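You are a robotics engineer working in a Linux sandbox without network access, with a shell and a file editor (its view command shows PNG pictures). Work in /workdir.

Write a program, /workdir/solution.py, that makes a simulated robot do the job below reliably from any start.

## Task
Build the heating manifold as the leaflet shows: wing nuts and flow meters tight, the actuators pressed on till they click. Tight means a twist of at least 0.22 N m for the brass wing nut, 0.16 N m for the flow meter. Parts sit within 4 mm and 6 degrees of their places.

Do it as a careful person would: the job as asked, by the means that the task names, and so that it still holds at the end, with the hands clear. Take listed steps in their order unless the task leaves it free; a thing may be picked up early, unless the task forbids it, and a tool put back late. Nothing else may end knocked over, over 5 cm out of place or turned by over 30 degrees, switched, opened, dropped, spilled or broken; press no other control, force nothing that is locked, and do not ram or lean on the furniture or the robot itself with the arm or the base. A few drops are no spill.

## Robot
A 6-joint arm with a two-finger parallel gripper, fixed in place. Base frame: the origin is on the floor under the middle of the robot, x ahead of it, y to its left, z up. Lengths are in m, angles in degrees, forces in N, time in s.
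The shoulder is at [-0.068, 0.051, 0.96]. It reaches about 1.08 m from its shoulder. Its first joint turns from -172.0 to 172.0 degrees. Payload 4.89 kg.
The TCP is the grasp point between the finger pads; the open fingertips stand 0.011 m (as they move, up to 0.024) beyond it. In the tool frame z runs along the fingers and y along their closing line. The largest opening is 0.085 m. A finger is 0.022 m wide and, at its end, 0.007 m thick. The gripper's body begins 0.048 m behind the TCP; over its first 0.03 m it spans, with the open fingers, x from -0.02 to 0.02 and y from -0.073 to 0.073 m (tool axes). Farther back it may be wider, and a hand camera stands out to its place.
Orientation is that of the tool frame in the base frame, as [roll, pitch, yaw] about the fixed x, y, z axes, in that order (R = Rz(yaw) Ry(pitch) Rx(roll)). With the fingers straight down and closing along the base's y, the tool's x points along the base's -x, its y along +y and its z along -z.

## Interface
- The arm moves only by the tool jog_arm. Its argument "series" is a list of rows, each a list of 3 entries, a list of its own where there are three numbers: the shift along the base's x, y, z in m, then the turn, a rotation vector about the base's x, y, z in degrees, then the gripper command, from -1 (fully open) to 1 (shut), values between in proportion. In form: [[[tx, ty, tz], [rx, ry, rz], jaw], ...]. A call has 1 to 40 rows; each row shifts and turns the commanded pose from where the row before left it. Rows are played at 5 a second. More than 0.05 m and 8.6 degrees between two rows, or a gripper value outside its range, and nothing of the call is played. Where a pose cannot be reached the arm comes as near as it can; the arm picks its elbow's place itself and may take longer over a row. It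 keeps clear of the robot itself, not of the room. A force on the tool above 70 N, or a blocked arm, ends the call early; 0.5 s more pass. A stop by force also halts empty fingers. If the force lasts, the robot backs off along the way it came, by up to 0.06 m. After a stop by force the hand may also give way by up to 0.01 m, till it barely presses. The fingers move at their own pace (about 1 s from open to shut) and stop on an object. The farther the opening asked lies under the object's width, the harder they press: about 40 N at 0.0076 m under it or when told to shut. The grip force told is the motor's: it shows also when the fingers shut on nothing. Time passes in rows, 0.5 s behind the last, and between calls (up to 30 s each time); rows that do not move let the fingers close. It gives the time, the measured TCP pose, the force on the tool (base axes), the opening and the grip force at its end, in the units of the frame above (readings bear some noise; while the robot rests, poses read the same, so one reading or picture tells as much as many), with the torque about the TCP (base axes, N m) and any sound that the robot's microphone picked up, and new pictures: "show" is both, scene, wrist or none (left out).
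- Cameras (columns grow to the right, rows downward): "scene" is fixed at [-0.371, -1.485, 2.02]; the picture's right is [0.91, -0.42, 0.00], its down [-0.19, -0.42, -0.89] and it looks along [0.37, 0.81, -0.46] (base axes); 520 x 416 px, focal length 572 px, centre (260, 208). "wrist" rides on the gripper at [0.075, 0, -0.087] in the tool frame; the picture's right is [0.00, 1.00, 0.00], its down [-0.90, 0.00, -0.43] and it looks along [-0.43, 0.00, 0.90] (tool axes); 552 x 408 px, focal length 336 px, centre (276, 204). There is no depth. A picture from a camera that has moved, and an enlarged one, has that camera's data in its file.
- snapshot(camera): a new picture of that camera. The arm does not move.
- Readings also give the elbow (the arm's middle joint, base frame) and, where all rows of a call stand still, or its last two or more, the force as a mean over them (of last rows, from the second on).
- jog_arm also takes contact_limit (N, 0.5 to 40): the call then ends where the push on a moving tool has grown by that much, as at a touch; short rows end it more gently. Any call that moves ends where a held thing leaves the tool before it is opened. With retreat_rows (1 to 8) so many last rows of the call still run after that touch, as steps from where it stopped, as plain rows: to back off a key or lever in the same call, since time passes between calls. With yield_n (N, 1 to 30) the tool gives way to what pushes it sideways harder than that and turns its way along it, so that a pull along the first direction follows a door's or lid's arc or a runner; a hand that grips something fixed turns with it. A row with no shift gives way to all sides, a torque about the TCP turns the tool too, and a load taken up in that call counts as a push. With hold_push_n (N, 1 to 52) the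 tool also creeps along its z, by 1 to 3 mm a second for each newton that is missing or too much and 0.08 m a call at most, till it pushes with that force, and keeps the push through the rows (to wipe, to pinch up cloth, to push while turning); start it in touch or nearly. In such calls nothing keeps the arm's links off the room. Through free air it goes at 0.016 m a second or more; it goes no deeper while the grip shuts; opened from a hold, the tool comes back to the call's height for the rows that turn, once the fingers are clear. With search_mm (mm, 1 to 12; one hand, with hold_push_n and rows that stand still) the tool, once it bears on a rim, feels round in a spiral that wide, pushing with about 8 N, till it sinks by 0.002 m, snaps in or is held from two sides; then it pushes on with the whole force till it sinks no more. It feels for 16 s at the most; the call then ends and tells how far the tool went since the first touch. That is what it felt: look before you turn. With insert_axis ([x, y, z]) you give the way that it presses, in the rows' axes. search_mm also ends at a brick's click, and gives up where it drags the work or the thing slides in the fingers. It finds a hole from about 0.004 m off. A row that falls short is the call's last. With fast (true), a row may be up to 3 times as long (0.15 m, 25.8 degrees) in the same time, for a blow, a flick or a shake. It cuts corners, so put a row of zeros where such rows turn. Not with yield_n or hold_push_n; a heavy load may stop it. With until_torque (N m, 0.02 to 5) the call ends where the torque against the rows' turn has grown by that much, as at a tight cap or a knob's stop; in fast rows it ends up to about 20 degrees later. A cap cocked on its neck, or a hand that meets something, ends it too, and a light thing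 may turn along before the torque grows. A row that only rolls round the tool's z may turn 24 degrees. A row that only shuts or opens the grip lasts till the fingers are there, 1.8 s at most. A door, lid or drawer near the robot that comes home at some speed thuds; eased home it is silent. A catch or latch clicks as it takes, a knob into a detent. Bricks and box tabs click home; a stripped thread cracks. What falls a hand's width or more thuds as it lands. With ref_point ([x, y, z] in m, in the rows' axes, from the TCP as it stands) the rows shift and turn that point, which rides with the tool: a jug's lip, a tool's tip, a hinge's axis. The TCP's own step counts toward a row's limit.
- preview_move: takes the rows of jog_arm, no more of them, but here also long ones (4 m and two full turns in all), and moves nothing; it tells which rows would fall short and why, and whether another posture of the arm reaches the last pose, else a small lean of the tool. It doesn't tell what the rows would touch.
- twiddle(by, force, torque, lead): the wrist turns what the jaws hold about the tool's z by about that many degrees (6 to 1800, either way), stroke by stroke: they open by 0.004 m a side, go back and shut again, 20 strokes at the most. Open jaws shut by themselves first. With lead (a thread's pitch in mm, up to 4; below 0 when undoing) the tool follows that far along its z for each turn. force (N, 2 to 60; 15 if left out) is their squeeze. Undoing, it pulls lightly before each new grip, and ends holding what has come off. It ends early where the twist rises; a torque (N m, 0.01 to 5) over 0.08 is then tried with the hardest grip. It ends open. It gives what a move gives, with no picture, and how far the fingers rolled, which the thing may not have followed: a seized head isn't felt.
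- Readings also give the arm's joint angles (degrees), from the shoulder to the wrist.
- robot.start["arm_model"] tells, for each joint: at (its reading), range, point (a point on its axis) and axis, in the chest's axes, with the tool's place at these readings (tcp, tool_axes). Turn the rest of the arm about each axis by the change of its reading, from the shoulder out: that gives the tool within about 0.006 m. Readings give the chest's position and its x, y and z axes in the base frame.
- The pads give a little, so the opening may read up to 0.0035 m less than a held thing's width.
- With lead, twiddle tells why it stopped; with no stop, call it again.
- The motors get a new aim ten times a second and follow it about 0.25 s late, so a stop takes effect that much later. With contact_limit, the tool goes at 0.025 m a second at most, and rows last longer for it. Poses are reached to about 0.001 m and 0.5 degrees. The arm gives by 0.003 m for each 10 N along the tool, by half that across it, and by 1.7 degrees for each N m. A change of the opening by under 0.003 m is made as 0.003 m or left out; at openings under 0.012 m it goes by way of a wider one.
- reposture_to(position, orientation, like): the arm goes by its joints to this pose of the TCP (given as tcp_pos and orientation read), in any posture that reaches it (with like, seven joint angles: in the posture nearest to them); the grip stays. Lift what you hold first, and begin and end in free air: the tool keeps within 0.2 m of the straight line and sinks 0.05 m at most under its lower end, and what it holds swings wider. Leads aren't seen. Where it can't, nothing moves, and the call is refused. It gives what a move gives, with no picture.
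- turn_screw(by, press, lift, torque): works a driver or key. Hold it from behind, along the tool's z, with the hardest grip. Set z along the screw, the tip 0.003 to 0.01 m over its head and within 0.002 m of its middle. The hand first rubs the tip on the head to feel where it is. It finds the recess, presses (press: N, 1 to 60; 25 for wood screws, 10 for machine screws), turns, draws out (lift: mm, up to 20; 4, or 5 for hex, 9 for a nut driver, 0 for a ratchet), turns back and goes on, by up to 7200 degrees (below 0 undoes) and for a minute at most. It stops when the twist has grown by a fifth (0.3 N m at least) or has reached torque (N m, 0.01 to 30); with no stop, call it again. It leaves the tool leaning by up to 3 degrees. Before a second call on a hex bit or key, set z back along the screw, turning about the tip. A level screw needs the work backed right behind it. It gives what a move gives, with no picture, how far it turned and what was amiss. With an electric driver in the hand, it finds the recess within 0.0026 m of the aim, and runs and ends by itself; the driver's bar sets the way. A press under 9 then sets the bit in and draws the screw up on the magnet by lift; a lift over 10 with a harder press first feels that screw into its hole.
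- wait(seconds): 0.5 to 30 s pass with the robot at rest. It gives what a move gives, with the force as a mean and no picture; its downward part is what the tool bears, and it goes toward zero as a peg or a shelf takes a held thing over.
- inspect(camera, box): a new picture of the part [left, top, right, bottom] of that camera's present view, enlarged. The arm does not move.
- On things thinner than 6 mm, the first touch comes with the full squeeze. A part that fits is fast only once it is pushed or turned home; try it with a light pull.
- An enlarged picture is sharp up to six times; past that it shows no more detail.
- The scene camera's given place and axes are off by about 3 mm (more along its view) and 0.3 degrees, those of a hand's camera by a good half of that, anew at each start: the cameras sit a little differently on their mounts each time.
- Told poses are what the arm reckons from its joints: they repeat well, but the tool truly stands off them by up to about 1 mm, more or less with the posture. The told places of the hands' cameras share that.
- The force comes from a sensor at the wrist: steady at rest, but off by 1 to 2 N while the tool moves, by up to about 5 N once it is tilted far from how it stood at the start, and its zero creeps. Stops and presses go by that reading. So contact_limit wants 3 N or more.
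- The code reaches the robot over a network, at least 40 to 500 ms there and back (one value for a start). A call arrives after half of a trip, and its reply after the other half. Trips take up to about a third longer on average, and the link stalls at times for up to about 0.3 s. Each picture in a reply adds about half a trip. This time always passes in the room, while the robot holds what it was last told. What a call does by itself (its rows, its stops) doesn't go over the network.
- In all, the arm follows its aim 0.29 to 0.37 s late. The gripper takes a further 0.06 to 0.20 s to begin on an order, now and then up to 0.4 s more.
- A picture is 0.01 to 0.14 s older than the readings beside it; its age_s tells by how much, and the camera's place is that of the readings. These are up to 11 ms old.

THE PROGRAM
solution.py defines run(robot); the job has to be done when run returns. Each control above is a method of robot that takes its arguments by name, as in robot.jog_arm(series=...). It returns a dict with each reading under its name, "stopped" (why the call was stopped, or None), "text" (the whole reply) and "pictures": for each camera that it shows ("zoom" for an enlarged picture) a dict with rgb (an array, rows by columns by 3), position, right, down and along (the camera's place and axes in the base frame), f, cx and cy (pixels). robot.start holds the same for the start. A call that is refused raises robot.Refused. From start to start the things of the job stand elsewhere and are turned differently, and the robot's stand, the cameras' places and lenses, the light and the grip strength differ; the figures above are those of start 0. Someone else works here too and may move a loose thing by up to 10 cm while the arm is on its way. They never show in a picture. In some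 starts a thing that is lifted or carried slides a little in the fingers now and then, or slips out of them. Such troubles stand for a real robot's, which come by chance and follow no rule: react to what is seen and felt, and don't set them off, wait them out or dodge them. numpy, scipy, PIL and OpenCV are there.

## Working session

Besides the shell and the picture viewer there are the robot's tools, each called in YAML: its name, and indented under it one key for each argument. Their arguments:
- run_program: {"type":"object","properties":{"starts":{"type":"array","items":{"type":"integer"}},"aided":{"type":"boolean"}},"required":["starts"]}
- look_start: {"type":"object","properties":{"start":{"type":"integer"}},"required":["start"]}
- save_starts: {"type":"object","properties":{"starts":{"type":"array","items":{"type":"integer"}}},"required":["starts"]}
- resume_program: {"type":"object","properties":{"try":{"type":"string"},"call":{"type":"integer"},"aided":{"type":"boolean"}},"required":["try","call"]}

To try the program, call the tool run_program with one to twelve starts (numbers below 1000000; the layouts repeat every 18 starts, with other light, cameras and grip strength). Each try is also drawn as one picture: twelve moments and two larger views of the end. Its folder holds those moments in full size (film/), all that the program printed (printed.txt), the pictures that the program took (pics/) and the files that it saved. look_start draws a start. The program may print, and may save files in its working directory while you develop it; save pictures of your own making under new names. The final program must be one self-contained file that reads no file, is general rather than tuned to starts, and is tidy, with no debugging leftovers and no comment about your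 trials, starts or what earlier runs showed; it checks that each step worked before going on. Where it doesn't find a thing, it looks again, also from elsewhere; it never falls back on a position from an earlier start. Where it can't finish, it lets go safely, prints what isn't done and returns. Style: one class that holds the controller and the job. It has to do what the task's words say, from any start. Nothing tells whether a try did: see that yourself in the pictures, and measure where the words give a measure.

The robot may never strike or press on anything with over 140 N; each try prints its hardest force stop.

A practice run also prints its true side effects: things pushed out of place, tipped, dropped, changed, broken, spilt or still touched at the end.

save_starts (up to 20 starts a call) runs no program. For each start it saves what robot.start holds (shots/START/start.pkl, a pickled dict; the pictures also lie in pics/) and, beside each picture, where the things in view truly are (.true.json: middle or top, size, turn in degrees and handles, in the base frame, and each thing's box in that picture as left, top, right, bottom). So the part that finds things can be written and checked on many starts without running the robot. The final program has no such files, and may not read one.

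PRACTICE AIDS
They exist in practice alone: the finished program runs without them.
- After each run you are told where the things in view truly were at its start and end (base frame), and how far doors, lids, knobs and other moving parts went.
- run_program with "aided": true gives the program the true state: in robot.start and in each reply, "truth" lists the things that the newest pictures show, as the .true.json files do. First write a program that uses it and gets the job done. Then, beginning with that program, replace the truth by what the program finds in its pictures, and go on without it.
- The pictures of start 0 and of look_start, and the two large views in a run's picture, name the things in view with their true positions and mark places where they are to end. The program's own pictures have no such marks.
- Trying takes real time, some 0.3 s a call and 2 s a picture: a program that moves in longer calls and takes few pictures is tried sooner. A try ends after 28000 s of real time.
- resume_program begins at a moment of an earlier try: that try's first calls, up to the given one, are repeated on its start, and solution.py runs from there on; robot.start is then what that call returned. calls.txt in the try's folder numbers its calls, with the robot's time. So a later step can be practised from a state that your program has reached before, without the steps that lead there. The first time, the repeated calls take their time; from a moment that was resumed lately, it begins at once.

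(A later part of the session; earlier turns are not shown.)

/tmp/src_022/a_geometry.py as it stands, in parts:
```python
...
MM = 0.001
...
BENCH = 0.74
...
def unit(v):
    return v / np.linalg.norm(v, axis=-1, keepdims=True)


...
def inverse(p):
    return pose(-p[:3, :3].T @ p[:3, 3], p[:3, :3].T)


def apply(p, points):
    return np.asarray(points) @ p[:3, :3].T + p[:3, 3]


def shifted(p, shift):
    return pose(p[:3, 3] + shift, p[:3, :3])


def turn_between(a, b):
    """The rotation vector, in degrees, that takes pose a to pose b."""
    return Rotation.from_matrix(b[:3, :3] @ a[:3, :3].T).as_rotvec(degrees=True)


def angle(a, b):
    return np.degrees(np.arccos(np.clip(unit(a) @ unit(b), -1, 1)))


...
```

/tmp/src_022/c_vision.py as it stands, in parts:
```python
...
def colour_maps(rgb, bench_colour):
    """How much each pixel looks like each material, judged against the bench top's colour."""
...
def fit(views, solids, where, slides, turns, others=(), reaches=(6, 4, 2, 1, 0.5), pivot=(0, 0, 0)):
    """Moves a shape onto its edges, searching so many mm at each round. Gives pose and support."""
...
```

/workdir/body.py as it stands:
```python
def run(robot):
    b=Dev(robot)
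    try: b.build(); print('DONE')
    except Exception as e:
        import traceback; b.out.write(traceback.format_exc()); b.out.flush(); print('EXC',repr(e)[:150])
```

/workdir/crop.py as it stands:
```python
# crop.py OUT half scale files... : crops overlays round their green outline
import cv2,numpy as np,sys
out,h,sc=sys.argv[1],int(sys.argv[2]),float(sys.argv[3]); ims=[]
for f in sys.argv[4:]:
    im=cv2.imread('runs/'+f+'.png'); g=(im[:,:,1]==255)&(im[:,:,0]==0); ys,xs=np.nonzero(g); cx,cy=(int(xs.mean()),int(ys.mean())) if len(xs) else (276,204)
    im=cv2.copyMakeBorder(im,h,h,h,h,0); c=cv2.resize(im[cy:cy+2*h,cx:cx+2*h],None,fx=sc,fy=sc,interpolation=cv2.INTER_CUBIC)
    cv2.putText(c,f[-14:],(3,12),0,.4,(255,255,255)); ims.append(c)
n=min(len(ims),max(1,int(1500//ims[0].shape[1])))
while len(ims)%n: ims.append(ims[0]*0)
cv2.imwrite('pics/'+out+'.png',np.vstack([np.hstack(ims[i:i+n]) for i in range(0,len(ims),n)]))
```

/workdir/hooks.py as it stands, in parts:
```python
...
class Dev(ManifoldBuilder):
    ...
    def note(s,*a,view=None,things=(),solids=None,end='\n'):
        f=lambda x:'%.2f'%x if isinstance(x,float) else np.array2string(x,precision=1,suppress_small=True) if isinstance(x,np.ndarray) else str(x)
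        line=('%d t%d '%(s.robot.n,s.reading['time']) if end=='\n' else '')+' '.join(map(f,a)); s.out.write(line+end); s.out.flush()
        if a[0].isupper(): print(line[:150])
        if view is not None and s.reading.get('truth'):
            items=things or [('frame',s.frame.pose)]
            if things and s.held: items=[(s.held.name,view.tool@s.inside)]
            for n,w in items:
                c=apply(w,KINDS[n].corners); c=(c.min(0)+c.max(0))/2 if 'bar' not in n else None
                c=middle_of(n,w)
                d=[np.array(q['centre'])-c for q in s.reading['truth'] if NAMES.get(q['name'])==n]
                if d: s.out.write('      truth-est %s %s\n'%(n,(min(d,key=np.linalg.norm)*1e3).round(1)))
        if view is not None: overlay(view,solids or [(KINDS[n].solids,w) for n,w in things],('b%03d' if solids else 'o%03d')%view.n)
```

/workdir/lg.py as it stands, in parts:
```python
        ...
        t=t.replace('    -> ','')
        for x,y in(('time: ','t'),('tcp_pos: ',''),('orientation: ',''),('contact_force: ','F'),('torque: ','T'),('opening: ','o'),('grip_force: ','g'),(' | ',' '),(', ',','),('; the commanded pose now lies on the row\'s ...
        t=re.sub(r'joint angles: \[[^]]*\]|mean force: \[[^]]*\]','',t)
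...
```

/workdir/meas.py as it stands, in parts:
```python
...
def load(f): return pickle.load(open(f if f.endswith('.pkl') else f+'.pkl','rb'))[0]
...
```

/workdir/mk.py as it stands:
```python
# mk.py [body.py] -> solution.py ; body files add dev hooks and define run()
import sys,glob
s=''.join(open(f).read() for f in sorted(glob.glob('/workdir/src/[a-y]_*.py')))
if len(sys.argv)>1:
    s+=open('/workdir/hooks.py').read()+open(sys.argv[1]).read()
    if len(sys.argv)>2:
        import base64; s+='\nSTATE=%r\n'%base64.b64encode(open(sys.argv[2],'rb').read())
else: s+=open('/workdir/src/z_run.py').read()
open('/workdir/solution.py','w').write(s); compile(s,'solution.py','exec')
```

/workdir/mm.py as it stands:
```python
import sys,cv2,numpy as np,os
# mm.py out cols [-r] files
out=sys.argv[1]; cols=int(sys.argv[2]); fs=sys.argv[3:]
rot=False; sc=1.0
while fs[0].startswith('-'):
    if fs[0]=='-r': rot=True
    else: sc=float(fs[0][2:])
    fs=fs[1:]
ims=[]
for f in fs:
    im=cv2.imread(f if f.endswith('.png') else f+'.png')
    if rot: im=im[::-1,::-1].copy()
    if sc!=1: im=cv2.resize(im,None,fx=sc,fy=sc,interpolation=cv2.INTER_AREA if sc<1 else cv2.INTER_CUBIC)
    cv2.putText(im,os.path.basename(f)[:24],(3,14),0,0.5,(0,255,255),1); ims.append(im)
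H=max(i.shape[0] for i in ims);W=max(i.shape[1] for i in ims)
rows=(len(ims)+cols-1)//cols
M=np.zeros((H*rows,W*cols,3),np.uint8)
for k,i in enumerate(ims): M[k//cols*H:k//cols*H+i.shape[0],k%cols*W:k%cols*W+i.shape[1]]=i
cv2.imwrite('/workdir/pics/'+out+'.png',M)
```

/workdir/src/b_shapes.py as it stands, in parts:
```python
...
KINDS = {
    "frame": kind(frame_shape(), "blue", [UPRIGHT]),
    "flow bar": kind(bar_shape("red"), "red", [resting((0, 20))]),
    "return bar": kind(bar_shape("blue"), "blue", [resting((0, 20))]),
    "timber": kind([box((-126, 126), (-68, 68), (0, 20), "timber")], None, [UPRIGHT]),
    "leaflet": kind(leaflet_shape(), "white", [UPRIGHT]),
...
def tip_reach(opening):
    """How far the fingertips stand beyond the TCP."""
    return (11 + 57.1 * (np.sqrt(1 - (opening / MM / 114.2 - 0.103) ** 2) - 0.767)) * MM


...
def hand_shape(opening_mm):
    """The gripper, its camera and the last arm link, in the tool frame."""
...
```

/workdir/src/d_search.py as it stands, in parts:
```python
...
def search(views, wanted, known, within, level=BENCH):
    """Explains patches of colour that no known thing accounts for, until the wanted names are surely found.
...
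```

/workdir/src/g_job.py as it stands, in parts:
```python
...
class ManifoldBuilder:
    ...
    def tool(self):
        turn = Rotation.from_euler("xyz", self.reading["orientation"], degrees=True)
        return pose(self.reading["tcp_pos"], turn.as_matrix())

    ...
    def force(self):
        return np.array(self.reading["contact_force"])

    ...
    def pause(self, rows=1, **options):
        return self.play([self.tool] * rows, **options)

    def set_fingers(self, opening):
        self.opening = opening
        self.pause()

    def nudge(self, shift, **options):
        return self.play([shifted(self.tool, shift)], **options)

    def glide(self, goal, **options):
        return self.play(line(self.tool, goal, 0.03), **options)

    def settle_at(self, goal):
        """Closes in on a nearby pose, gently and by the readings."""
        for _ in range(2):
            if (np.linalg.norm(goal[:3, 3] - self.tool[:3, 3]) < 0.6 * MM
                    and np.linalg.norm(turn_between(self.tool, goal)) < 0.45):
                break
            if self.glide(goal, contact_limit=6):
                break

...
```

```bash
cd /workdir
cp -r src /tmp/src_023; cat > nt.py <<'E'
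# nt.py RUN a b [regex] : notes between calls a and b, with truth errors joined
import sys,re
run,a,b=sys.argv[1],int(sys.argv[2]),int(sys.argv[3]); pat=sys.argv[4] if len(sys.argv)>4 else ''
t=open(f'runs/{run}/notes.txt').read().replace('\n      truth-est',' T'); n=0
for l in t.split('\n'):
    m=re.search(r'(?:^| )(\d+) t\d+ ',l)
    if m: n=int(m.group(1))
    if a<=n<=b and re.search(pat,l):
        l=re.sub(r' t\d+ ',' ',l); l=re.sub(r'stopped in row \d+: ','',l); l=l.replace('; the commanded pose is now the measured one','').replace('it sank and bears again, or is held from two sides','sank'); l=re.sub(r'\[ +','[',re.sub(r'  +',' ',l))
        l=re.sub(r'(p\d+\.\d/\d+ s\d+ ){2,}','.. ',l); print(l[:int(sys.argv[5]) if len(sys.argv)>5 else 200])
E
python3 nt.py 023_start0 55 75; echo ...; python3 nt.py 023_start0 205 250;  echo ...; python3 nt.py 023_start0 400 500 "" 330
```

```text
56 true_up return bar 0.66 [-0.4 -0.1 0. ] T return bar [0.3 1. -0.3]
56 plan clamp 0 clamp final 0 0.00
58 hover clamp 0.80 [0.5 -0.8 0. ] -0.05 T clamp [0.1 0.3 -0. ]
61 TROUBLE the fingers missed the clamp
64 base 0.68 [0.6 0.5 -0. ] 0.13 T frame [1.2 0.3 0.6]
stock actuator 0.75 | stock actuator 0.78 | stock actuator 0.68 | stock actuator 0.46 | stock nut 0.63 | stock nut 0.56 | stock clamp 0.00 | stock clamp 0.78 | 68 found clamp 0.86 [602.5 206.5]
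68 plan clamp 0 clamp final 0 0.00
70 hover clamp 0.61 [0.6 0.5 0. ] 0.01 T clamp [-0.9 0.2 -0. ]
72 taken clamp 0.50 [-0.6 0.2 -0.8] 1.21 T clamp [-0.7 -1. -0.1]
75 inhand clamp 0.53 [-0.5 -0.2 -1.3] 1.17 T clamp [0.8 -0.3 -0.3]
75 base 0.49 [-0.6 0.6 -0. ] 0.04 T frame [0.7 -0.1 0.6]
...
.. p38.9/1 snug 2154 : the torque grew by th | s0 t 0.17 t 0.24 t 0.33 t 0.39 t 0.37 209 tight 2173 [0.9 -0.3 -1.4]
211 plan meter 0 meter final 45 2.94
213 hover meter 0.48 [-0.2 -0.5 0. ] -0.13 T meter [-0.4 0.6 0.4]
215 taken meter 0.54 [2.8 -0.4 -3.6] 0.99 T meter [-0.4 0.6 0.4]
218 inhand meter 0.60 [0.8 -0. 3.9] 3.48 T meter [-0.6 0.2 0. ]
218 base 0.61 [0.3 -0.7 0. ] 0.28 T frame [0.2 -0.4 0.6]
222 height meter 2.80
228 window -160 160
230 base 0.59 [-0.4 -0.2 -0. ] -0.11 T frame [-0.5 0.2 0.6]
230 on top meter 0.04 [-1.2 -0.1 0. ] 0.85 T meter [59.2 8.8 -94. ]
230 TROUBLE the meter is not in its seat
233 base 0.68 [-0.1 0.8 -0. ] -0.13 T frame [0. 0.5 0.6]
stock ring 0.62 | stock meter 0.76 | stock meter 0.49 | 237 found meter 0.31 [627.1 748.8]
241 found meter 0.35 [596. 756.8]
...
.. p25.2/2 snug 1059 the torque grew by the | s1 t 0.13 t 0.19 t 0.23 t 0.27 t 0.28 401 tight 1078 [-1.1 -1. 0.4]
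403 plan meter 2 meter STOPOVER 30 2.80
405 hover meter 0.75 [-0.2 -0.1 0. ] -0.17 T meter [0.4 -0.1 0.4]
407 taken meter 0.43 [0.8 0.7 -0.7] -0.51 T meter [0.1 0.1 0.4]
410 inhand meter 0.74 [-2.1 -0.6 3.2] 2.96 T meter [-0.4 0.1 0.4]
412 put meter -0.17
414 plan meter 2 meter final 45 2.94
416 hover meter 0.23 [-3.7 1.3 0. ] -1.71 T meter [-3.3 0.8 0.4]
416 TROUBLE the meter is not where it was
419 base 0.65 [0. 0.8 -0. ] -0.11 T frame [-0. 0.5 0.6]
stock actuator 0.63 | stock actuator 0.66 | stock actuator 0.46 | 423 found meter 0.65 [600.3 294.4]
423 plan meter 2 meter final 45 2.94
425 hover meter 0.50 [0.5 -0.8 0. ] -0.75 T meter [0.5 0.2 0.4]
427 taken meter 0.62 [6.1 0.2 -2.3] 7.26 T meter [0.9 1. 0.4]
430 inhand meter 0.59 [-1.4 0. 1.4] -1.07 T meter [-1.6 -1.9 -1.9]
430 base 0.47 [0.2 0. -0. ] 0.27 T frame [-0. -0.3 0.6]
433 height meter 1.82
439 window -140 -30
442 base 0.69 [-0.7 -0.7 -0. ] -0.31 T frame [-0.2 -0. 0.6]
442 on top meter 0.38 [-0.6 -0.9 0. ] 1.37 T meter [1.1 0.5 -0. ]
.. p25.9/0 snug 1078 : the torque grew by th | s1 t 0.17 t 0.20 t 0.23 t 0.17 t 0.20 p25.7/1 t 0.28 t 0.46 471 tight 1104 [-0.6 -0.9 1.2]
473 TROUBLE no meter can be taken
476 base 0.65 [0.4 0.3 -0. ] -0.08 T frame [0.4 0.4 0.6]
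stock actuator 0.57 | stock ring 0.64 | stock meter 0.39 | 480 TROUBLE no meter can be taken
483 base 0.64 [-0.2 0.1 -0. ] -0.06 T frame [0. 0.2 0.6]
stock actuator 0.62 | stock meter 0.32 | 487 found meter 0.27 [629.8 749.6]
491 found meter 0.33 [595. 758.7]
```

```bash
cd /workdir && cat > lg.py <<'E'
# lg.py RUN a b : compact call log
import sys,re
run,a,b=sys.argv[1],int(sys.argv[2]),int(sys.argv[3]); t=open(f'runs/{run}/log.txt').read().replace('\n    -> ',' => ')
for l in t.split('\n'):
    if l and a<=int(l.split()[0])<=b:
        n=l.split()[0]; arg,_,rep=l.partition(' => ')
        arg=re.sub(r"array|np\.float64|['(){}]| jog_arm|r: \[0\., 0\., 0\.\]","",arg); arg=re.sub(r'(\d\.\d)\d',r'\1',arg).replace(' ','').replace('contact_limit','cl').replace('insert_axis:[0,0,-1],','').replace(',r:[0.,0.,0.]','').replace('rows:','n')[len(n):]
        g=lambda k:(re.search(k+r': (\[[^\]]*\]|[-\d.]+)',rep) or [0,''])[1].replace(' ','')
        p=eval(g('tcp_pos')); ex=' '.join(x for x in rep.split(' | ') if re.match('heard|stopped|out of|search|felt|it ',x))
        print(n,arg,'=> t%s'%g('time'),'[%.1f %.1f %.1f]'%tuple(1e3*x for x in p),g('orientation'),'F'+g('contact_force'),'T'+g('torque'),'o%.1f'%(1e3*float(g('opening'))),re.sub('; the commanded.*','',ex)[:110])
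E
python3 lg.py 023_start0 219 228; for r in 0 1 2 4 9 13; do echo "== $r"; python3 nt.py 023_start$r 0 999 "height (meter|nut|act|ring)|SEARCH|on top" | cut -c1-60 | awk '{printf "%s;", $0} END {print ""}' | sed 's/height /h /g; s/ T [a-z]* [^;]*//g; s/on top \([a-z]*\) \([0-9.]*\)[^;]*/top \2/g; s/meter/m/g; s/actuator/a/g; s/ring/r/g; s/nut/n/g'; done
```

```text
219 cl:6,n1,d:[-2.8,-0.3,-18.0],r:[0.2,1.2,0.1],jaw:1.0 => t587.7 [522.7 752.4 845.8] [180.0,-51.7,-20.7] F[2.2,-1.0,2.3] T[0.18,0.49,0.11] o25.7 
220 cl:6,n1,d:[0.5,-0.1,0.5],r:[-0.0,-0.0,-0.2],jaw:1.0 => t588.8 [523.9 752.0 847.0] [180.0,-51.7,-20.7] F[2.2,-0.9,1.9] T[0.16,0.45,0.09] o25.7 
221 cl:4,n1,d:[-0.6,0.2,-14.3],r:[-0.0,-0.0,-0.2],jaw:1.0 => t590.2 [522.8 751.8 841.5] [-180.0,-51.7,-21.2] F[2.8,-0.6,3.3] T[0.15,0.45,0.08] o25.7 stopped in row 1: the force on the tool changed by as much as was asked
222 hold_push_n:8,n3,d:[0.,0.,0.],jaw:1.0 => t591.8 [522.7 751.8 841.4] [-179.9,-51.9,-21.3] F[2.6,-1.6,8.3] T[0.09,0.43,0.07] o25.7 
223 cl:3,n1,d:[2.5,0.,0.],jaw:1.0 => t593.3 [523.6 752.3 841.3] [-180.0,-51.8,-21.2] F[2.6,-1.1,4.9] T[0.14,0.43,0.08] o25.7 stopped in row 1: the force on the tool changed by as much as was asked
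224 cl:3,n1,d:[-2.5,0.,0.],jaw:1.0 => t594.6 [523.1 752.2 841.4] [-180.0,-51.7,-21.2] F[1.8,-0.7,4.9] T[0.18,0.49,0.11] o25.7 stopped in row 1: the force on the tool changed by as much as was asked
225 cl:3,n1,d:[0.,2.5,0.],jaw:1.0 => t595.8 [523.2 752.7 841.3] [-179.9,-51.7,-21.3] F[2.2,-1.1,5.5] T[0.17,0.45,0.1] o25.7 stopped in row 1: the force on the tool changed by as much as was asked
226 cl:3,n1,d:[0.,-2.5,0.],jaw:1.0 => t597.0 [523.2 752.0 841.3] [179.9,-51.8,-21.2] F[2.8,-2.3,5.9] T[0.11,0.53,0.03] o25.7 stopped in row 1: the force on the tool changed by as much as was asked
227 n1,d:[0.,0.,0.],jaw:0.1 => t598.3 [523.7 752.8 838.1] [179.9,-51.8,-21.2] F[2.3,-0.7,1.9] T[0.12,0.4,0.07] o36.5 
228 n3,d:[0.0,0.0,60.],jaw:0.1 => t599.8 [523.7 753.0 898.7] [179.9,-51.7,-21.2] F[3.0,-0.8,2.5] T[0.15,0.55,0.02] o36.5 heard: thud
== 0
101 h n -0.70;109 top 0.62;169 h n -0.26;177 top 0.51;222 h m 2.80;230 top 0.04;320 h m 1.68;329 top 0.47;366 h m 1.41;375 top 0.47;433 h m 1.82;442 top 0.38;
== 1
99 h n -0.98;107 top 0.59;169 h n -0.55;177 top 0.44;227 h m 3.06;231 SEARCH [0.7 -2.1 0.2] sank;231 h m 0.16;239 top 0.34;265 h m 0.03;274 top 0.40;314 h m 2.15;323 top 0.38;373 h m 0.49;382 top 0.44;423 h r 0.37;435 h r 0.80;447 h r 17.66;448 SEARCH [0.7 1.8 0.2] sank;448 h r 0.16;460 h r 0.56;472 h a -0.69;490 h a 7.17;491 SEARCH [-1. 4.3 -0.3] sank;491 h a -0.27;517 h a 7.28;518 SEARCH [-0.9 5.5 0.1] sank;518 h a 0.08;539 h a -0.85;
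== 2
116 h n -0.85;124 top 0.65;173 h n 1.76;181 top 0.42;234 h m 0.78;238 SEARCH [-0.4 0.1 -1.9] sank;238 h m -1.85;246 top 0.43;275 h m 3.24;279 SEARCH [0.9 -4.2 0.5] sank;279 h m 0.54;288 top 0.31;323 h m 3.49;326 SEARCH [0.1 2.8 1.2] sank;326 h m 1.23;335 top 0.35;404 h m 0.34;413 top 0.40;453 h r 21.76;454 SEARCH [3.4 -1.2 -0.9] None;454 h r -0.95;466 h r 3.53;467 SEARCH [-0.4 -0.1 0.1] sank;467 h r 0.14;479 h r -1.41;491 h r 37.82;492 SEARCH [0.3 2. 0.2] sank;492 h r 0.22;505 h a -0.93;522 h a 6.54;523 SEARCH [-1.1 2.6 -0.5] sank;523 h a -0.53;539 h a 0.79;583 h a 0.27;
== 4
99 h n 1.78;103 SEARCH [0.4 -1.6 -0.9] sank;103 h n -0.94;111 top 0.56;
== 9
165 SEARCH [0. 0.5 -1.4] sank;177 h n 1.48;185 top 0.56;
== 13
91 h n 1.90;95 SEARCH [0.5 -0.3 -1.7] None;95 h n -1.73;103 top 0.52;158 h n -1.72;166 top 0.56;214 h m -0.07;223 top 0.51;247 h m -0.20;255 top 0.51;292 h m 0.58;300 top 0.46;359 h m 0.73;367 top 0.48;407 h r -0.23;418 h r 0.10;433 h r -0.18;444 h r -0.30;457 h a 5.70;458 SEARCH [-0.5 3.3 -1.3] sank;458 h a -1.28;478 h a 7.06;479 SEARCH [-0.1 -3.3 0.7] sank;479 h a 0.67;495 h a 8.27;496 SEARCH [-0.5 0.4 8.1] None;496 h a 8.07;503 h a 7.66;504 SEARCH [0.6 -0.2 7.4] None;504 h a 7.36;511 h a 7.52;512 SEARCH [-0.1 0.5 7. ] None;512 h a 6.99;519 h a 8.08;520 SEARCH [-0.4 0.4 7.1] None;520 h a 7.10;
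```

```bash
cd /workdir && python3 nt.py 023_start1 462 545 "hover|taken|inhand|base|height|SEARCH|plan|cap|press|put|TROU" | cut -c1-110; python3 nt.py 023_start13 446 505 "hover|taken|inhand|base|height|SEARCH|plan|cap|press|put|TROU" | cut -c1-110
```

```text
462 plan actuator 0 actuator final 45 2.00
464 hover actuator 0.63 [-0.4 0.7 0. ] 1.39 T actuator [-0.4 -0.1 -0.5]
466 taken actuator 0.53 [1.2 -0.2 -0.5] 2.27 T actuator [-0.2 -0.2 0.5]
469 inhand actuator 0.51 [-0.7 -0. -0.7] -2.58 T actuator [-0.8 0.7 -0. ]
469 base 0.33 [-0.6 -0.3 0. ] -1.37 T frame [0.2 0.8 0.3]
472 height actuator -0.69
476 cap [-0.1 -0.2 0.9]
478 pressed 52 [0.1 0.4 -0.7] snap True
479 plan actuator 1 actuator final 45 2.00
481 hover actuator 0.66 [-0.7 0.9 0. ] -0.34 T actuator [-21.5 207.1 0.5]
483 taken actuator 0.57 [1.1 -0.1 -0.4] 1.50 T actuator [-21.3 207.2 0.5]
486 inhand actuator 0.58 [-1.6 0. -2.2] -7.34 T actuator [-34. 36.8 -31.9]
486 base 0.62 [1.5 0.3 0. ] 1.49 T frame [1.4 3.1 0.3]
490 height actuator 7.17
491 SEARCH [-1. 4.3 -0.3] sank
491 height actuator -0.27
495 cap [0.1 -0.3 0.8]
497 pressed 52 [0.2 -0. -0.6] snap True
498 plan actuator 2 actuator final 30 2.47
500 hover actuator 0.02 [-2. -5.7 0. ] -2.14 T actuator [-23.3 -47.8 0.5]
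500 TROUBLE the actuator is not where it was
503 base 0.61 [0.2 1.3 -0. ] 0.27 T frame [0.2 1.5 0.3]
507 plan actuator 2 actuator final 45 2.00
509 hover actuator 0.60 [-0.6 -0.1 0. ] -0.42 T actuator [0.9 -0. 0.5]
511 taken actuator 0.61 [0.5 -0.1 -0.4] 0.46 T actuator [-0.2 1. -0.5]
514 inhand actuator 0.58 [-0.9 0. -2.6] -6.84 T actuator [-0. -0.3 0.2]
514 base 0.41 [-0.9 -0. -0. ] -0.22 T frame [0. 0.3 0.3]
517 height actuator 7.28
518 SEARCH [-0.9 5.5 0.1] sank
518 height actuator 0.08
522 cap [-0.4 -0.3 0.8]
524 pressed 52 [-0.5 -0.1 -0.7] snap True
525 plan actuator 3 actuator final 39 2.87
527 hover actuator 0.72 [0.1 1.4 0. ] -2.63 T actuator [-312.6 204.5 76.5]
529 taken actuator 0.57 [0.4 -0.2 -0.5] 0.02 T actuator [0.5 -0.5 0.5]
532 inhand actuator 0.60 [-0.1 -0.1 0.2] -0.17 T actuator [0.2 0. 1. ]
532 base 0.00 [0. 0. 0.] 0.00 T frame [0.8 0.4 0.3]
534 base 0.66 [0.6 0.5 -0. ] 0.09 T frame [0.8 0.4 0.3]
536 inhand actuator 0.60 [-0.2 -0. 0.2] -0.13 T actuator [-0.2 -0.3 0.1]
536 base 0.00 [0. 0. 0.] 0.00 T frame [0.2 -0.1 0.3]
539 height actuator -0.85
543 cap [0.3 0.6 0.9]
544 pressed 52 [0.2 0.4 -0.6] snap True
446 plan actuator 0 actuator final 45 2.00
448 hover actuator 0.51 [-1. -0.3 0. ] -0.43 T actuator [-0.5 -0.2 -0.5]
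450 taken actuator 0.53 [-0.1 0. -1. ] -1.71 T actuator [-0.6 -0.9 -0.5]
453 inhand actuator 0.56 [-0.8 0. -1.8] -4.80 T actuator [0.1 0.7 1. ]
453 base 0.65 [-0.6 -1.9 -0. ] 0.11 T frame [-0.9 -0.8 -0.1]
457 height actuator 5.70
458 SEARCH [-0.5 3.3 -1.3] sank
458 height actuator -1.28
462 cap [0.6 -0. 0.6]
464 pressed 52 [1. 0.2 -1.2] snap True
465 plan actuator 1 actuator final 45 2.00
467 hover actuator 0.58 [-5.1 -4.6 0. ] -7.00 T actuator [-0.2 -0.4 -0.5]
467 plan actuator 1 actuator final 45 2.00
469 hover actuator 0.48 [-0.1 0.3 0. ] 0.24 T actuator [-0.2 -0.7 -0.5]
471 taken actuator 0.53 [-2.2 -0. -3.2] -9.40 T actuator [-0.1 -0.7 0.5]
474 inhand actuator 0.46 [2.4 -0. 1.7] 8.70 T actuator [1.6 -2.4 0.7]
474 base 0.53 [1. -0.3 -0. ] -0.20 T frame [-0.3 1.3 -0.1]
478 height actuator 7.06
479 SEARCH [-0.1 -3.3 0.7] sank
479 height actuator 0.67
483 cap [-0.1 0.2 0.7]
484 pressed 52 [0.1 0.4 -1.2] snap True
485 plan actuator 2 actuator final 45 2.00
487 hover actuator 0.68 [0.3 0.2 0. ] -2.56 T actuator [-0.2 -1. -0.5]
489 taken actuator 0.58 [-1.8 -0.4 -3.6] -9.50 T actuator [0.5 -1. 0.5]
492 inhand actuator 0.57 [7.2 -0. 6.2] 25.91 T actuator [1.6 -2.7 0.4]
492 base 0.50 [-0. 0.1 -0. ] -0.12 T frame [-1.2 1.5 -0.1]
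495 height actuator 8.27
496 SEARCH [-0.5 0.4 8.1] None
496 height actuator 8.07
499 inhand actuator 0.49 [-0.2 0. 0. ] -0.25 T actuator [-4.7 7. 3.7]
499 base 0.00 [0. 0. 0.] 0.00 T frame [-1.1 1.4 -0.1]
503 height actuator 7.66
504 SEARCH [0.6 -0.2 7.4] None
504 height actuator 7.36
```

```bash
cd /workdir && python3 nt.py 023_start9 218 232 | cut -c1-120; python3 nt.py 023_start9 305 312 "plan|hover|TRO"| cut -c1-120; python3 lg.py 023_start9 221 227; python3 lg.py 023_start9 309 312; python3 nt.py 023_start4 145 200 "plan|hover|TRO|taken|inh|put|found" | cut -c1-120;  python3 lg.py 023_start4 160 163
```

```text
219 plan nut 1 nut STOPOVER 15 9.97
221 hover nut 0.57 [-0. -1.3 0. ] -1.83 T nut [2.7 -1.4 -0.4]
223 taken nut 0.56 [-0.6 0.1 2.4] 1.24 T nut [1.8 -0.5 -0.4]
226 TROUBLE the nut has left the hand
229 base 0.56 [0.7 0.8 -0. ] 0.37 T frame [2. -0.9 0.6]
305 plan nut 1 nut STOPOVER 15 10.55
307 hover nut 0.53 [-0.6 -0. 0. ] 9.37 T nut [1. -2.6 -0.4]
307 plan nut 1 nut STOPOVER 15 9.56
309 hover nut 0.55 [-0.1 0. 0. ] 0.29 T nut [1.1 -2.7 -0.4]
312 TROUBLE the fingers missed the nut
221 show:wrist,n1,d:[0.,0.,0.],jaw:0.2 => t492.8 [869.3 532.5 827.1] [-180.0,15.0,-154.2] F[0.0,0.0,-0.4] T[0.0,-0.01,-0.02] o33.2 
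222 cl:6,n2,d:[0.2,-1.2,-59.3],r:[0.,0.,-1.9],jaw:0.2 => t496.1 [869.5 531.5 767.5] [180.0,14.9,-156.2] F[-0.3,-0.1,-0.1] T[0.01,-0.04,0.0] o33.2 
223 show:wrist,n1,d:[0.,0.,0.],jaw:1.0 => t497.7 [869.6 531.4 767.7] [180.0,15.0,-156.2] F[0.1,-0.5,0.4] T[0.04,-0.01,0.01] o21.6 
224 n2,d:[0.,0.,50.],jaw:1.0 => t498.9 [869.4 531.5 818.2] [180.0,15.0,-156.2] F[-0.5,0.4,-0.4] T[-0.07,-0.05,-0.05] o0.0 stopped in row 2: the held thing left the tool
225 n22,d:[-184.9,-301.5,-24.9],r:[1.6,12.7,116.1],jaw:1.0 => t504.2 [684.1 229.5 792.8] [-179.9,15.0,-39.5] F[0.4,0.0,-0.6] T[0.01,0.09,0.01] o0.0 
226 show:wrist,n1,d:[0.,0.,0.],jaw:1.0 => t505.2 [684.1 229.6 793.0] [-179.9,15.0,-39.5] F[0.1,-0.1,-0.4] T[0.02,0.05,0.0] o0.0 
227 n2,d:[-0.0,-0.0,60.],jaw:1.0 => t506.5 [684.3 229.8 853.0] [-179.9,14.9,-39.5] F[-0.1,0.2,-1.1] T[0.0,0.01,-0.02] o0.0 
309 show:wrist,n1,d:[0.,0.,0.],jaw:0.2 => t670.4 [864.3 543.3 827.8] [179.9,-15.2,66.5] F[-0.3,0.2,-1.1] T[0.01,-0.05,-0.02] o33.2 
310 cl:6,n3,d:[-0.4,-0.3,-60.0],r:[-0.1,0.1,0.6],jaw:0.2 => t673.7 [863.0 542.9 768.4] [-179.8,-14.7,67.3] F[-0.8,-0.3,-0.8] T[0.05,-0.12,-0.05] o33.2 
311 show:wrist,n1,d:[0.,0.,0.],jaw:1.0 => t675.5 [862.8 543.1 769.7] [-179.9,-14.7,67.3] F[-0.5,0.4,2.0] T[-0.02,-0.01,-0.03] o10.8 
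312 n1,d:[0.,0.,0.],jaw:0.2 => t677.1 [862.9 542.1 767.6] [-179.9,-14.7,67.3] F[0.0,0.3,-0.9] T[-0.02,0.0,0.0] o33.2 
146 hover nut 0.67 [0.5 -0.1 0. ] -2.30 T nut [0.3 -0.5 -0.4]
148 taken nut 0.66 [1.7 -0.8 -2.1] 1.89 T nut [0.2 0.3 0.6]
151 inhand nut 0.80 [-4. 0.3 5.7] -6.01 T nut [1. 0.1 0.3]
154 put nut -0.25
156 plan nut 1 nut final 45 3.05
158 hover nut 0.55 [-0.1 -2.6 0. ] 3.56 T nut [1.7 1.2 -0.4]
158 plan nut 1 nut STOPOVER 0 3.72
160 hover nut 0.77 [1.4 0.8 0. ] -2.44 T nut [0.7 0.1 -0.4]
163 TROUBLE the fingers missed the nut
stock actuator 0.78 | stock actuator 0.58 | stock actuator 0.40 | stock ring 0.73 | stock nut 0.00 | 170 found nut 0.51 
174 found nut 0.58 [637.2 302.9]
174 plan nut 1 nut final 30 3.57
176 hover nut 0.38 [2. -0.3 0. ] 5.53 T nut [-1.3 -2.1 -1.4]
176 plan nut 1 nut STOPOVER 0 3.72
178 hover nut 0.50 [-1. -0.9 0. ] -0.62 T nut [-0.4 -1.1 -1.4]
180 taken nut 0.40 [0.7 -0.3 0.7] -7.62 T nut [-0.4 -1.1 -1.4]
184 inhand nut 0.41 [-0.6 -0.8 0.3] -3.35 T nut [0.3 0.4 -1.7]
187 put nut -0.34
189 plan nut 1 nut final 0 0.00
191 hover nut 0.01 [1. -0.9 0. ] 0.06 T nut [7. -18.1 -4.2]
191 TROUBLE the nut is not where it was
stock ring 0.71 | stock meter 0.73 | stock meter 0.67 | stock meter 0.61 | stock meter 0.61 | 198 found nut 0.61 [240.2 
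198 plan nut 1 nut final 38 3.10
200 hover nut 0.32 [0.4 0.5 0. ] 1.67 T nut [0.1 0.5 -1.4]
200 TROUBLE the nut is not where it was
160 show:wrist,n1,d:[0.,0.,0.],jaw:-0.1 => t440.5 [599.4 258.3 824.2] [179.9,0.4,-120.2] F[-1.0,-0.7,0.4] T[0.11,-0.15,0.02] o49.6 
161 cl:6,n3,d:[0.3,0.5,-60.2],r:[-0.3,0.1,-2.5],jaw:-0.1 => t444.2 [599.2 258.2 763.4] [-179.9,-0.2,-122.7] F[-0.4,-0.6,-0.3] T[0.1,-0.06,0.02] o49.6 
162 show:wrist,n1,d:[0.,0.,0.],jaw:1.0 => t447.3 [601.4 258.3 767.5] [-179.3,0.1,-122.9] F[1.5,-2.6,8.1] T[0.02,-0.24,0.0] o16.0 
163 n1,d:[0.,0.,0.],jaw:-0.1 => t449.7 [601.1 258.4 767.5] [-179.3,0.1,-122.8] F[-0.9,-0.4,-0.2] T[0.06,-0.14,0.0] o48.8 
```

```bash
cd /workdir && python3 - <<'E'
import pickle,cv2,numpy as np
for r,n in (('023_start4',162),('023_start9',311)):
    v=pickle.load(open(f'runs/{r}/v{n}.pkl','rb')); im=(255*(v['rgb'][:,:,::-1]/255.)**.8).astype(np.uint8)[::-1,::-1].copy(); im[265,276]=(0,255,0); cv2.imwrite(f'runs/{r}/o{n}.png',im)
for n in (176,180,191,200):
    v=pickle.load(open(f'runs/023_start4/v{n}.pkl','rb')); print([q for q in v['truth'] if 'nut' in q['name']][:2])
E
python3 crop.py a 60 2.5 023_start4/o{148,160,162,176,178,180,184,191,200} 023_start9/o{223,309,311}
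```

```text
[{'name': 'brass wing nut', 'centre': [0.637, 0.301, 0.747], 'size': [0.039, 0.017, 0.023], 'yaw': -35.0, 'tilt': 119, 'foot_top_z': [0.734, 0.76]}, {'name': 'brass wing nut', 'centre': [0.446, 0.637, 0.83], 'size': [0.039, 0.017, 0.023], 'yaw': 47.0, 'tilt': 0, 'foot_top_z': [0.819, 0.842]}]
[{'name': 'brass wing nut', 'centre': [0.637, 0.301, 0.747], 'size': [0.039, 0.017, 0.023], 'yaw': -36.0, 'tilt': 119, 'foot_top_z': [0.734, 0.76]}, {'name': 'brass wing nut', 'centre': [0.446, 0.637, 0.83], 'size': [0.039, 0.017, 0.023], 'yaw': 47.0, 'tilt': 0, 'foot_top_z': [0.819, 0.842]}]
[{'name': 'brass wing nut', 'centre': [0.241, 0.55, 0.747], 'size': [0.039, 0.017, 0.023], 'yaw': -163.0, 'tilt': 119, 'foot_top_z': [0.734, 0.76]}, {'name': 'brass wing nut', 'centre': [0.446, 0.637, 0.83], 'size': [0.039, 0.017, 0.023], 'yaw': 47.0, 'tilt': 0, 'foot_top_z': [0.819, 0.842]}]
[{'name': 'brass wing nut', 'centre': [0.241, 0.55, 0.747], 'size': [0.039, 0.017, 0.023], 'yaw': -163.0, 'tilt': 119, 'foot_top_z': [0.734, 0.76]}, {'name': 'brass wing nut', 'centre': [0.446, 0.637, 0.83], 'size': [0.039, 0.017, 0.023], 'yaw': 47.0, 'tilt': 0, 'foot_top_z': [0.819, 0.842]}]
```

View /workdir/pics/a.png

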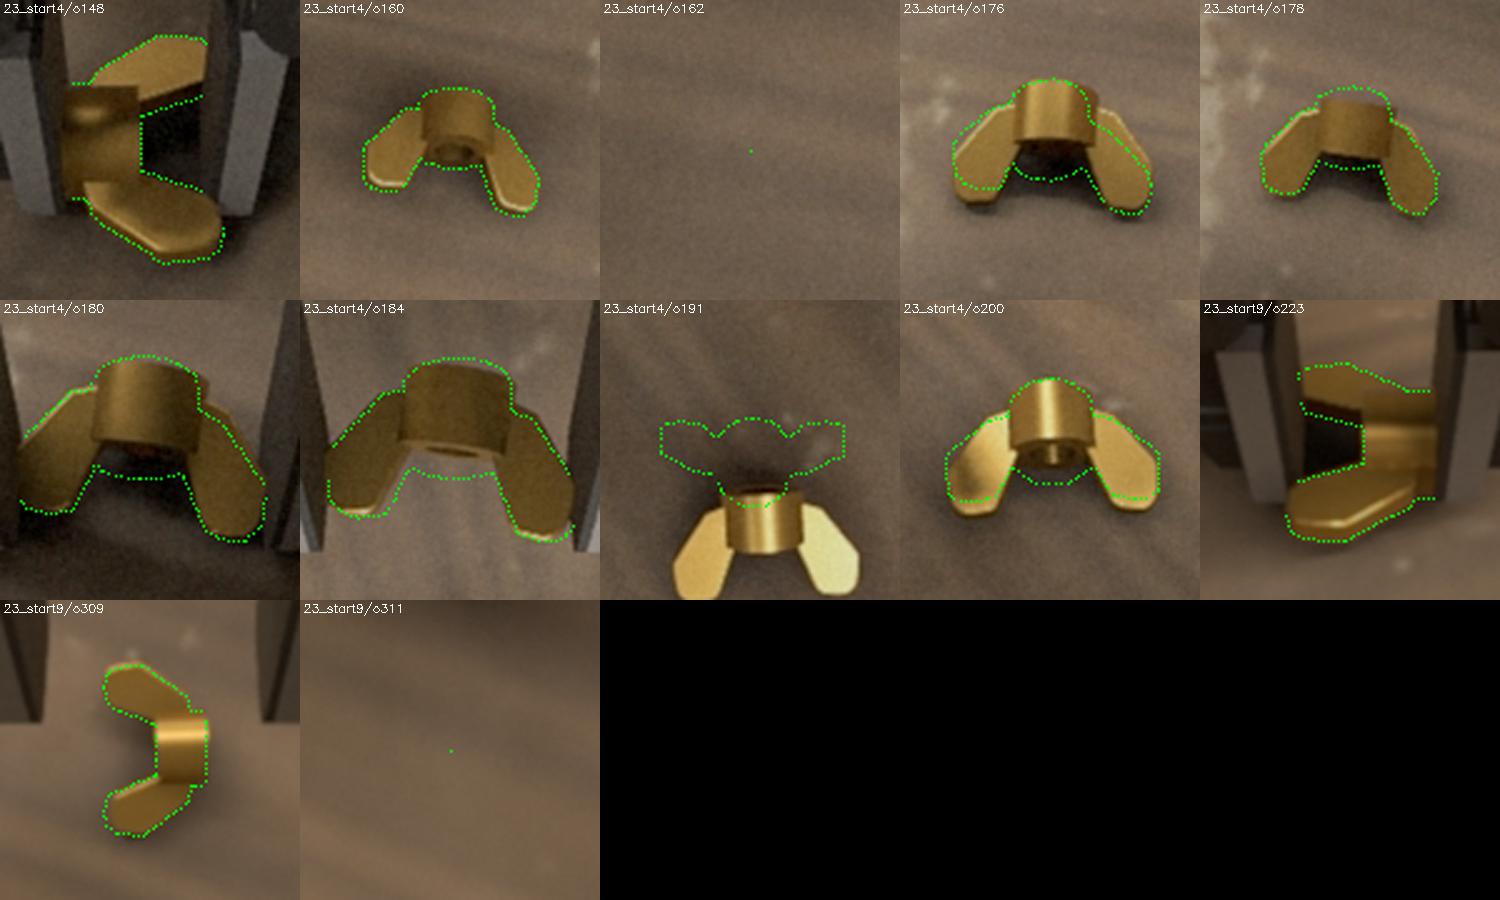

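```bash
cd /workdir && cat > body2.py <<'E'
def run(robot):
    b=Dev(robot); b.opening=robot.start['opening']
    def pic(tag):
        r=robot.inspect(camera='wrist',box=[176,60,376,220]); cv2.imwrite('p_%s.png'%tag,np.asarray(r['pictures']['zoom']['rgb'])[::-1,::-1,::-1])
        print(tag,round(b.reading['opening']*1e3,1),b.reading['grip_force'],b.force,round(b.tool[2,3]*1e3,1),[(q['tilt'],q['centre']) for q in r.get('truth',[]) if 'nut' in q['name']][:1])
    pic('0')
    z0=b.tool[2,3]; b.nudge(-Z*6*MM,contact_limit=3); print('table',(b.tool[2,3]-tip_reach(b.reading['opening'])-BENCH)*1e3,b.force)
    b.nudge(Z*1.7*MM)
    for w in (43,39,35.5,30):
        b.set_fingers(w*MM); pic('w%d'%w)
    b.nudge(Z*30*MM); pic('up'); b.set_fingers(0); b.pause(20); pic('shut')
E
python3 mk.py body2.py
```

```text
(no output)
```

resume_program:
  try: "023_start4"
  call: 161
  aided: true

```text
start 4: the program ran to its end; ended at 466 s after 16 calls; force stops 0; side effects: mf nut0 is still touched; picture: runs/024_start4/film.png
truly, at the start (base frame, m): manifold frame middle [0.541, 0.541, 0.785], turned -45.0 degrees; flow bar middle [0.35, 0.412, 0.78], turned -45.0 degrees; return bar middle [0.405, 0.468, 0.78], turned -45.0 degrees; bar clamp middle [0.58, 0.281, 0.75], turned -30.0 degrees; bar clamp middle [0.709, 0.094, 0.75], turned -154.0 degrees; lock ring middle [0.247, 0.959, 0.747], turned -171.0 degrees; lock ring middle [0.433, 0.77, 0.747], turned 118.0 degrees; lock ring middle [0.572, 0.694, 0.747], turned 55.0 degrees; lock ring middle [0.416, 0.694, 0.747], turned -15.0 degrees; brass wing nut middle [0.755, 0.451, 0.748], turned 166.0 degrees; brass wing nut middle [0.645, 0.181, 0.748], turned 128.0 degrees; flow meter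 middle [0.201, 0.76, 0.752], turned -78.0 degrees; valve actuator middle [0.838, 0.517, 0.761], turned 43.0 degrees; flow meter middle [0.239, 0.678, 0.752], turned 23.0 degrees; valve actuator middle [0.805, 0.397, 0.761], turned 128.0 degrees; flow meter middle [0.128, 0.638, 0.751], turned 167.0 degrees
truly, at the end (base frame, m): manifold frame middle [0.541, 0.541, 0.785], turned -45.0 degrees; flow bar middle [0.56, 0.586, 0.794], turned -45.0 degrees; return bar middle [0.496, 0.522, 0.794], turned -45.0 degrees; bar clamp middle [0.636, 0.447, 0.809], turned 135.0 degrees; bar clamp middle [0.444, 0.637, 0.809], turned 135.0 degrees; lock ring middle [0.247, 0.959, 0.747], turned -171.0 degrees; lock ring middle [0.697, 0.345, 0.747], turned -52.0 degrees; brass wing nut middle [0.603, 0.263, 0.777], turned -34.0 degrees; brass wing nut middle [0.446, 0.637, 0.83], turned 47.0 degrees; valve actuator middle [0.838, 0.517, 0.761], turned 43.0 degrees; valve actuator middle [0.805, 0.397, 0.761], turned 128.0 degrees; flow meter middle [0.128, 0.638, 0.751], turned 167.0 degrees; valve actuator middle [0.79, 0.276, 0.761], turned 1.0 degrees; valve actuator middle [0.722, 0.207, 0.761], turned -17.0 degrees; timber rest middle [0.39, 0.428, 0.75], turned -45.0 degrees
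0 49.6 0.1 [-0.4 -0.6 -0.3] 763.3 [(90, [0.603, 0.263, 0.748])]
table -0.4790880767060468 [-1.  -0.3  0.8]
w43 43.6 0.0 [-1.1 -0.4  0.4] 762.3 [(90, [0.603, 0.263, 0.748])]
w39 39.6 0.1 [-1.  -0.6  0.3] 762.3 [(90, [0.603, 0.263, 0.748])]
w35 37.6 18.2 [-0.6 -0.8  0. ] 762.5 [(90, [0.603, 0.263, 0.748])]
w30 37.6 28.4 [-0.3 -0.9  0.2] 762.5 [(90, [0.603, 0.263, 0.748])]
up 37.6 28.8 [-0.2 -0.8 -0.3] 792.4 [(90, [0.603, 0.263, 0.778])]
shut 37.6 37.3 [-0.3 -0.9 -0.3] 792.0 [(90, [0.603, 0.263, 0.777])]
```

```bash
cd /workdir && python3 mm.py a 4 -s0.7 runs/024_start4/p_{0,w39,w35,shut}.png
```

```text
(no output)
```

View /workdir/pics/a.png

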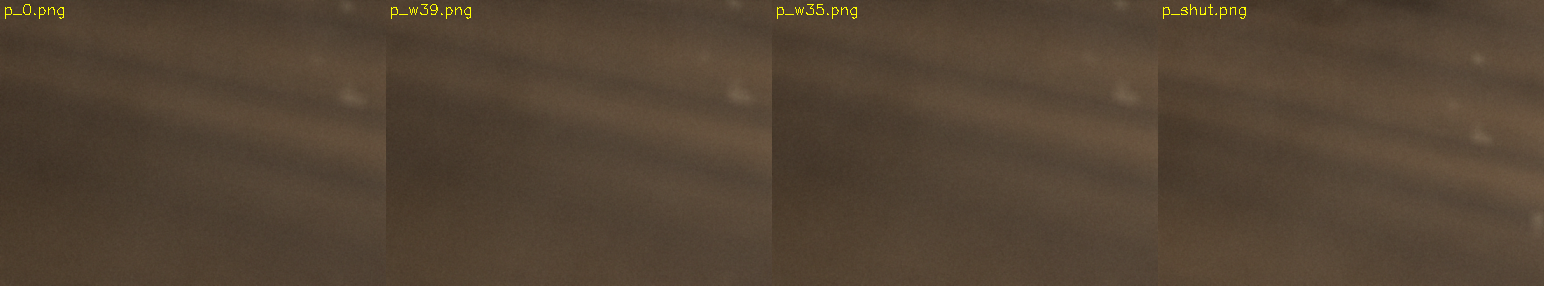

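```bash
cd /workdir && cat > body2.py <<'E'
def run(robot):
    b=Dev(robot); b.opening=robot.start['opening']
    def say(tag): print(tag,round(b.reading['opening']*1e3,1),b.reading['grip_force'],b.force,round(b.tool[2,3]*1e3,1))
    home=b.tool
    for dz,ws in ((0,(43,39,35.5,30,0)),(0.8,(43,39,35.5,30,0)),(-1,(0,)),(0,(40,0)),(0,(0,))):
        b.glide(shifted(home,Z*dz*MM)); b.settle_at(shifted(home,Z*dz*MM)); 
        for w in ws: b.set_fingers(w*MM)
        b.pause(5); say('%s %s'%(dz,ws))
        if b.reading['opening']<0.034: break
        b.set_fingers(0.049)
E
python3 mk.py body2.py
```

```text
(no output)
```

resume_program:
  try: "023_start4"
  call: 161

```text
start 4: the program ran to its end; ended at 457 s after 7 calls; force stops 0; side effects: mf nut0 is still touched; picture: runs/025_start4/film.png
truly, at the start (base frame, m): manifold frame middle [0.541, 0.541, 0.785], turned -45.0 degrees; flow bar middle [0.35, 0.412, 0.78], turned -45.0 degrees; return bar middle [0.405, 0.468, 0.78], turned -45.0 degrees; bar clamp middle [0.58, 0.281, 0.75], turned -30.0 degrees; bar clamp middle [0.709, 0.094, 0.75], turned -154.0 degrees; lock ring middle [0.247, 0.959, 0.747], turned -171.0 degrees; lock ring middle [0.433, 0.77, 0.747], turned 118.0 degrees; lock ring middle [0.572, 0.694, 0.747], turned 55.0 degrees; lock ring middle [0.416, 0.694, 0.747], turned -15.0 degrees; brass wing nut middle [0.755, 0.451, 0.748], turned 166.0 degrees; brass wing nut middle [0.645, 0.181, 0.748], turned 128.0 degrees; flow meter middle [0.201, 0.76, 0.752], turned -78.0 degrees; valve actuator middle [0.838, 0.517, 0.761], turned 43.0 degrees; flow meter middle [0.239, 0.678, 0.752], turned 23.0 degrees; valve actuator middle [0.805, 0.397, 0.761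], turned 128.0 degrees; flow meter middle [0.128, 0.638, 0.751], turned 167.0 degrees
truly, at the end (base frame, m): manifold frame middle [0.541, 0.541, 0.785], turned -45.0 degrees; flow bar middle [0.56, 0.586, 0.794], turned -45.0 degrees; return bar middle [0.496, 0.522, 0.794], turned -45.0 degrees; bar clamp middle [0.636, 0.447, 0.809], turned 135.0 degrees; bar clamp middle [0.444, 0.637, 0.809], turned 135.0 degrees; lock ring middle [0.247, 0.959, 0.747], turned -171.0 degrees; lock ring middle [0.572, 0.694, 0.747], turned 55.0 degrees; lock ring middle [0.697, 0.345, 0.747], turned -52.0 degrees; brass wing nut middle [0.606, 0.262, 0.758], turned -40.0 degrees; brass wing nut middle [0.446, 0.637, 0.83], turned 47.0 degrees; valve actuator middle [0.838, 0.517, 0.761], turned 43.0 degrees; valve actuator middle [0.805, 0.397, 0.761], turned 128.0 degrees; flow meter middle [0.128, 0.638, 0.751], turned 167.0 degrees; valve actuator middle [0.79, 0.276, 0.761], turned 1.0 degrees; valve actuator middle [0.722, 0.207, 0.761], turned -17.0 degrees; timber rest middle [0.39, 0.428, 0.75], turned -45.0 degrees
0 (43, 39, 35.5, 30, 0) 16.0 37.9 [ 2.5 -2.5 11. ] 769.8
```

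```bash
cd /workdir && cat > tih2.py <<'E'
from dev import *
def load(f):
    d=pickle.load(open(f,'rb')); v=SimpleNamespace(**d); v.size=np.array(v.rgb.shape[1::-1]); v.maps=colour_maps(v.rgb,v.bench)
    v.hand=[(hand_shape(round(v.opening/MM))[:8],v.tool)]; v.others=[(KINDS[n].solids,p) for n,p,s in v.scene]; return v
def one(v,name,start,pinch,sig,others):
    axes=v.tool[:3,:3].T
    w,s=fit([v],KINDS[name].solids,v.tool@start,axes*[[4],[1],[4]],axes*[[.3],[sig],[.3]],others,(4,3,2,1,.5),pinch)
    return inverse(v.tool)@w,s
if __name__=='__main__':
  for run in sys.argv[1:]:
    fs=sorted(glob.glob(f'runs/{run}/v*.pkl')); H=[pickle.load(open(f,'rb'))['held'] for f in fs]; out=[]
    for i in range(1,len(fs)):
        if H[i] and not H[i-1]:
            name,inside,grip,down,_=H[i]; a,b=load(fs[i-1]),load(fs[i]); at=a.tool@grip.inside
            oa=[(s,p) for s,p in a.others if np.linalg.norm((p-at)[:3,3])>0.008]
            sight=unit(apply(grip.inside,grip.pinch)-(inverse(a.tool)@a.pose)[:3,3]); lat=unit(np.cross(Y,sight))
            p0=apply(grip.inside,grip.pinch); r=[]
            A,sa=one(a,name,grip.inside,grip.pinch,.3,oa); Bq,sb=one(b,name,A,grip.pinch,.3,b.others); C,sc=one(b,name,A,grip.pinch,6,b.others)
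            pa,pb=apply(A,grip.pinch),apply(Bq,grip.pinch)
            out.append('%s%s%d %.1f>%.1f/%.0f (%.2f|%+.2f %.0f)'%(fs[i][-7:-4],name[0],angle(down,Z),(pa-p0)@lat*1e3,(pb-pa)@lat*1e3,(pb-pa)@sight*1e3,sb,sc-sb,turn_between(A,C)[1]))
    print(run,'; '.join(out),flush=True)
E
export OMP_NUM_THREADS=1 OPENBLAS_NUM_THREADS=1; (timeout 550 python3 tih2.py 023_start1 023_start0 022_start13 > /tmp/p1.txt 2>&1 &  timeout 550 python3 tih2.py 023_start13 023_start2 > /tmp/p2.txt 2>&1; wait); cat /tmp/p1.txt /tmp/p2.txt
```

```text
Traceback (most recent call last):
  File "/workdir/tih2.py", line 1, in <module>
    from dev import *
  File "/workdir/dev.py", line 3, in <module>
    for _f in sorted(glob.glob(_d+'/src/[a-f]_*.py')): exec(compile(open(_f).read(),_f,'exec'))
                                                       ~~~~^^^^^^^^^^^^^^^^^^^^^^^^^^^^^^^^^^^^
  File "/workdir/src/a_geometry.py", line 13, in <module>
    from scipy.spatial import ConvexHull
  File "scipy/spatial/_ckdtree.pyx", line 11, in init scipy.spatial._ckdtree
  File "/workdir/nt.py", line 3, in <module>
    run,a,b=sys.argv[1],int(sys.argv[2]),int(sys.argv[3]); pat=sys.argv[4] if len(sys.argv)>4 else ''
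                        ~~~^^^^^^^^^^^^^
ValueError: invalid literal for int() with base 10: '023_start0'
Traceback (most recent call last):
  File "/workdir/tih2.py", line 1, in <module>
    from dev import *
  File "/workdir/dev.py", line 3, in <module>
    for _f in sorted(glob.glob(_d+'/src/[a-f]_*.py')): exec(compile(open(_f).read(),_f,'exec'))
                                                       ~~~~^^^^^^^^^^^^^^^^^^^^^^^^^^^^^^^^^^^^
  File "/workdir/src/a_geometry.py", line 13, in <module>
    from scipy.spatial import ConvexHull
  File "scipy/spatial/_ckdtree.pyx", line 11, in init scipy.spatial._ckdtree
  File "/workdir/nt.py", line 3, in <module>
    run,a,b=sys.argv[1],int(sys.argv[2]),int(sys.argv[3]); pat=sys.argv[4] if len(sys.argv)>4 else ''
                        ~~~^^^^^^^^^^^^^
ValueError: invalid literal for int() with base 10: '023_start2'
```

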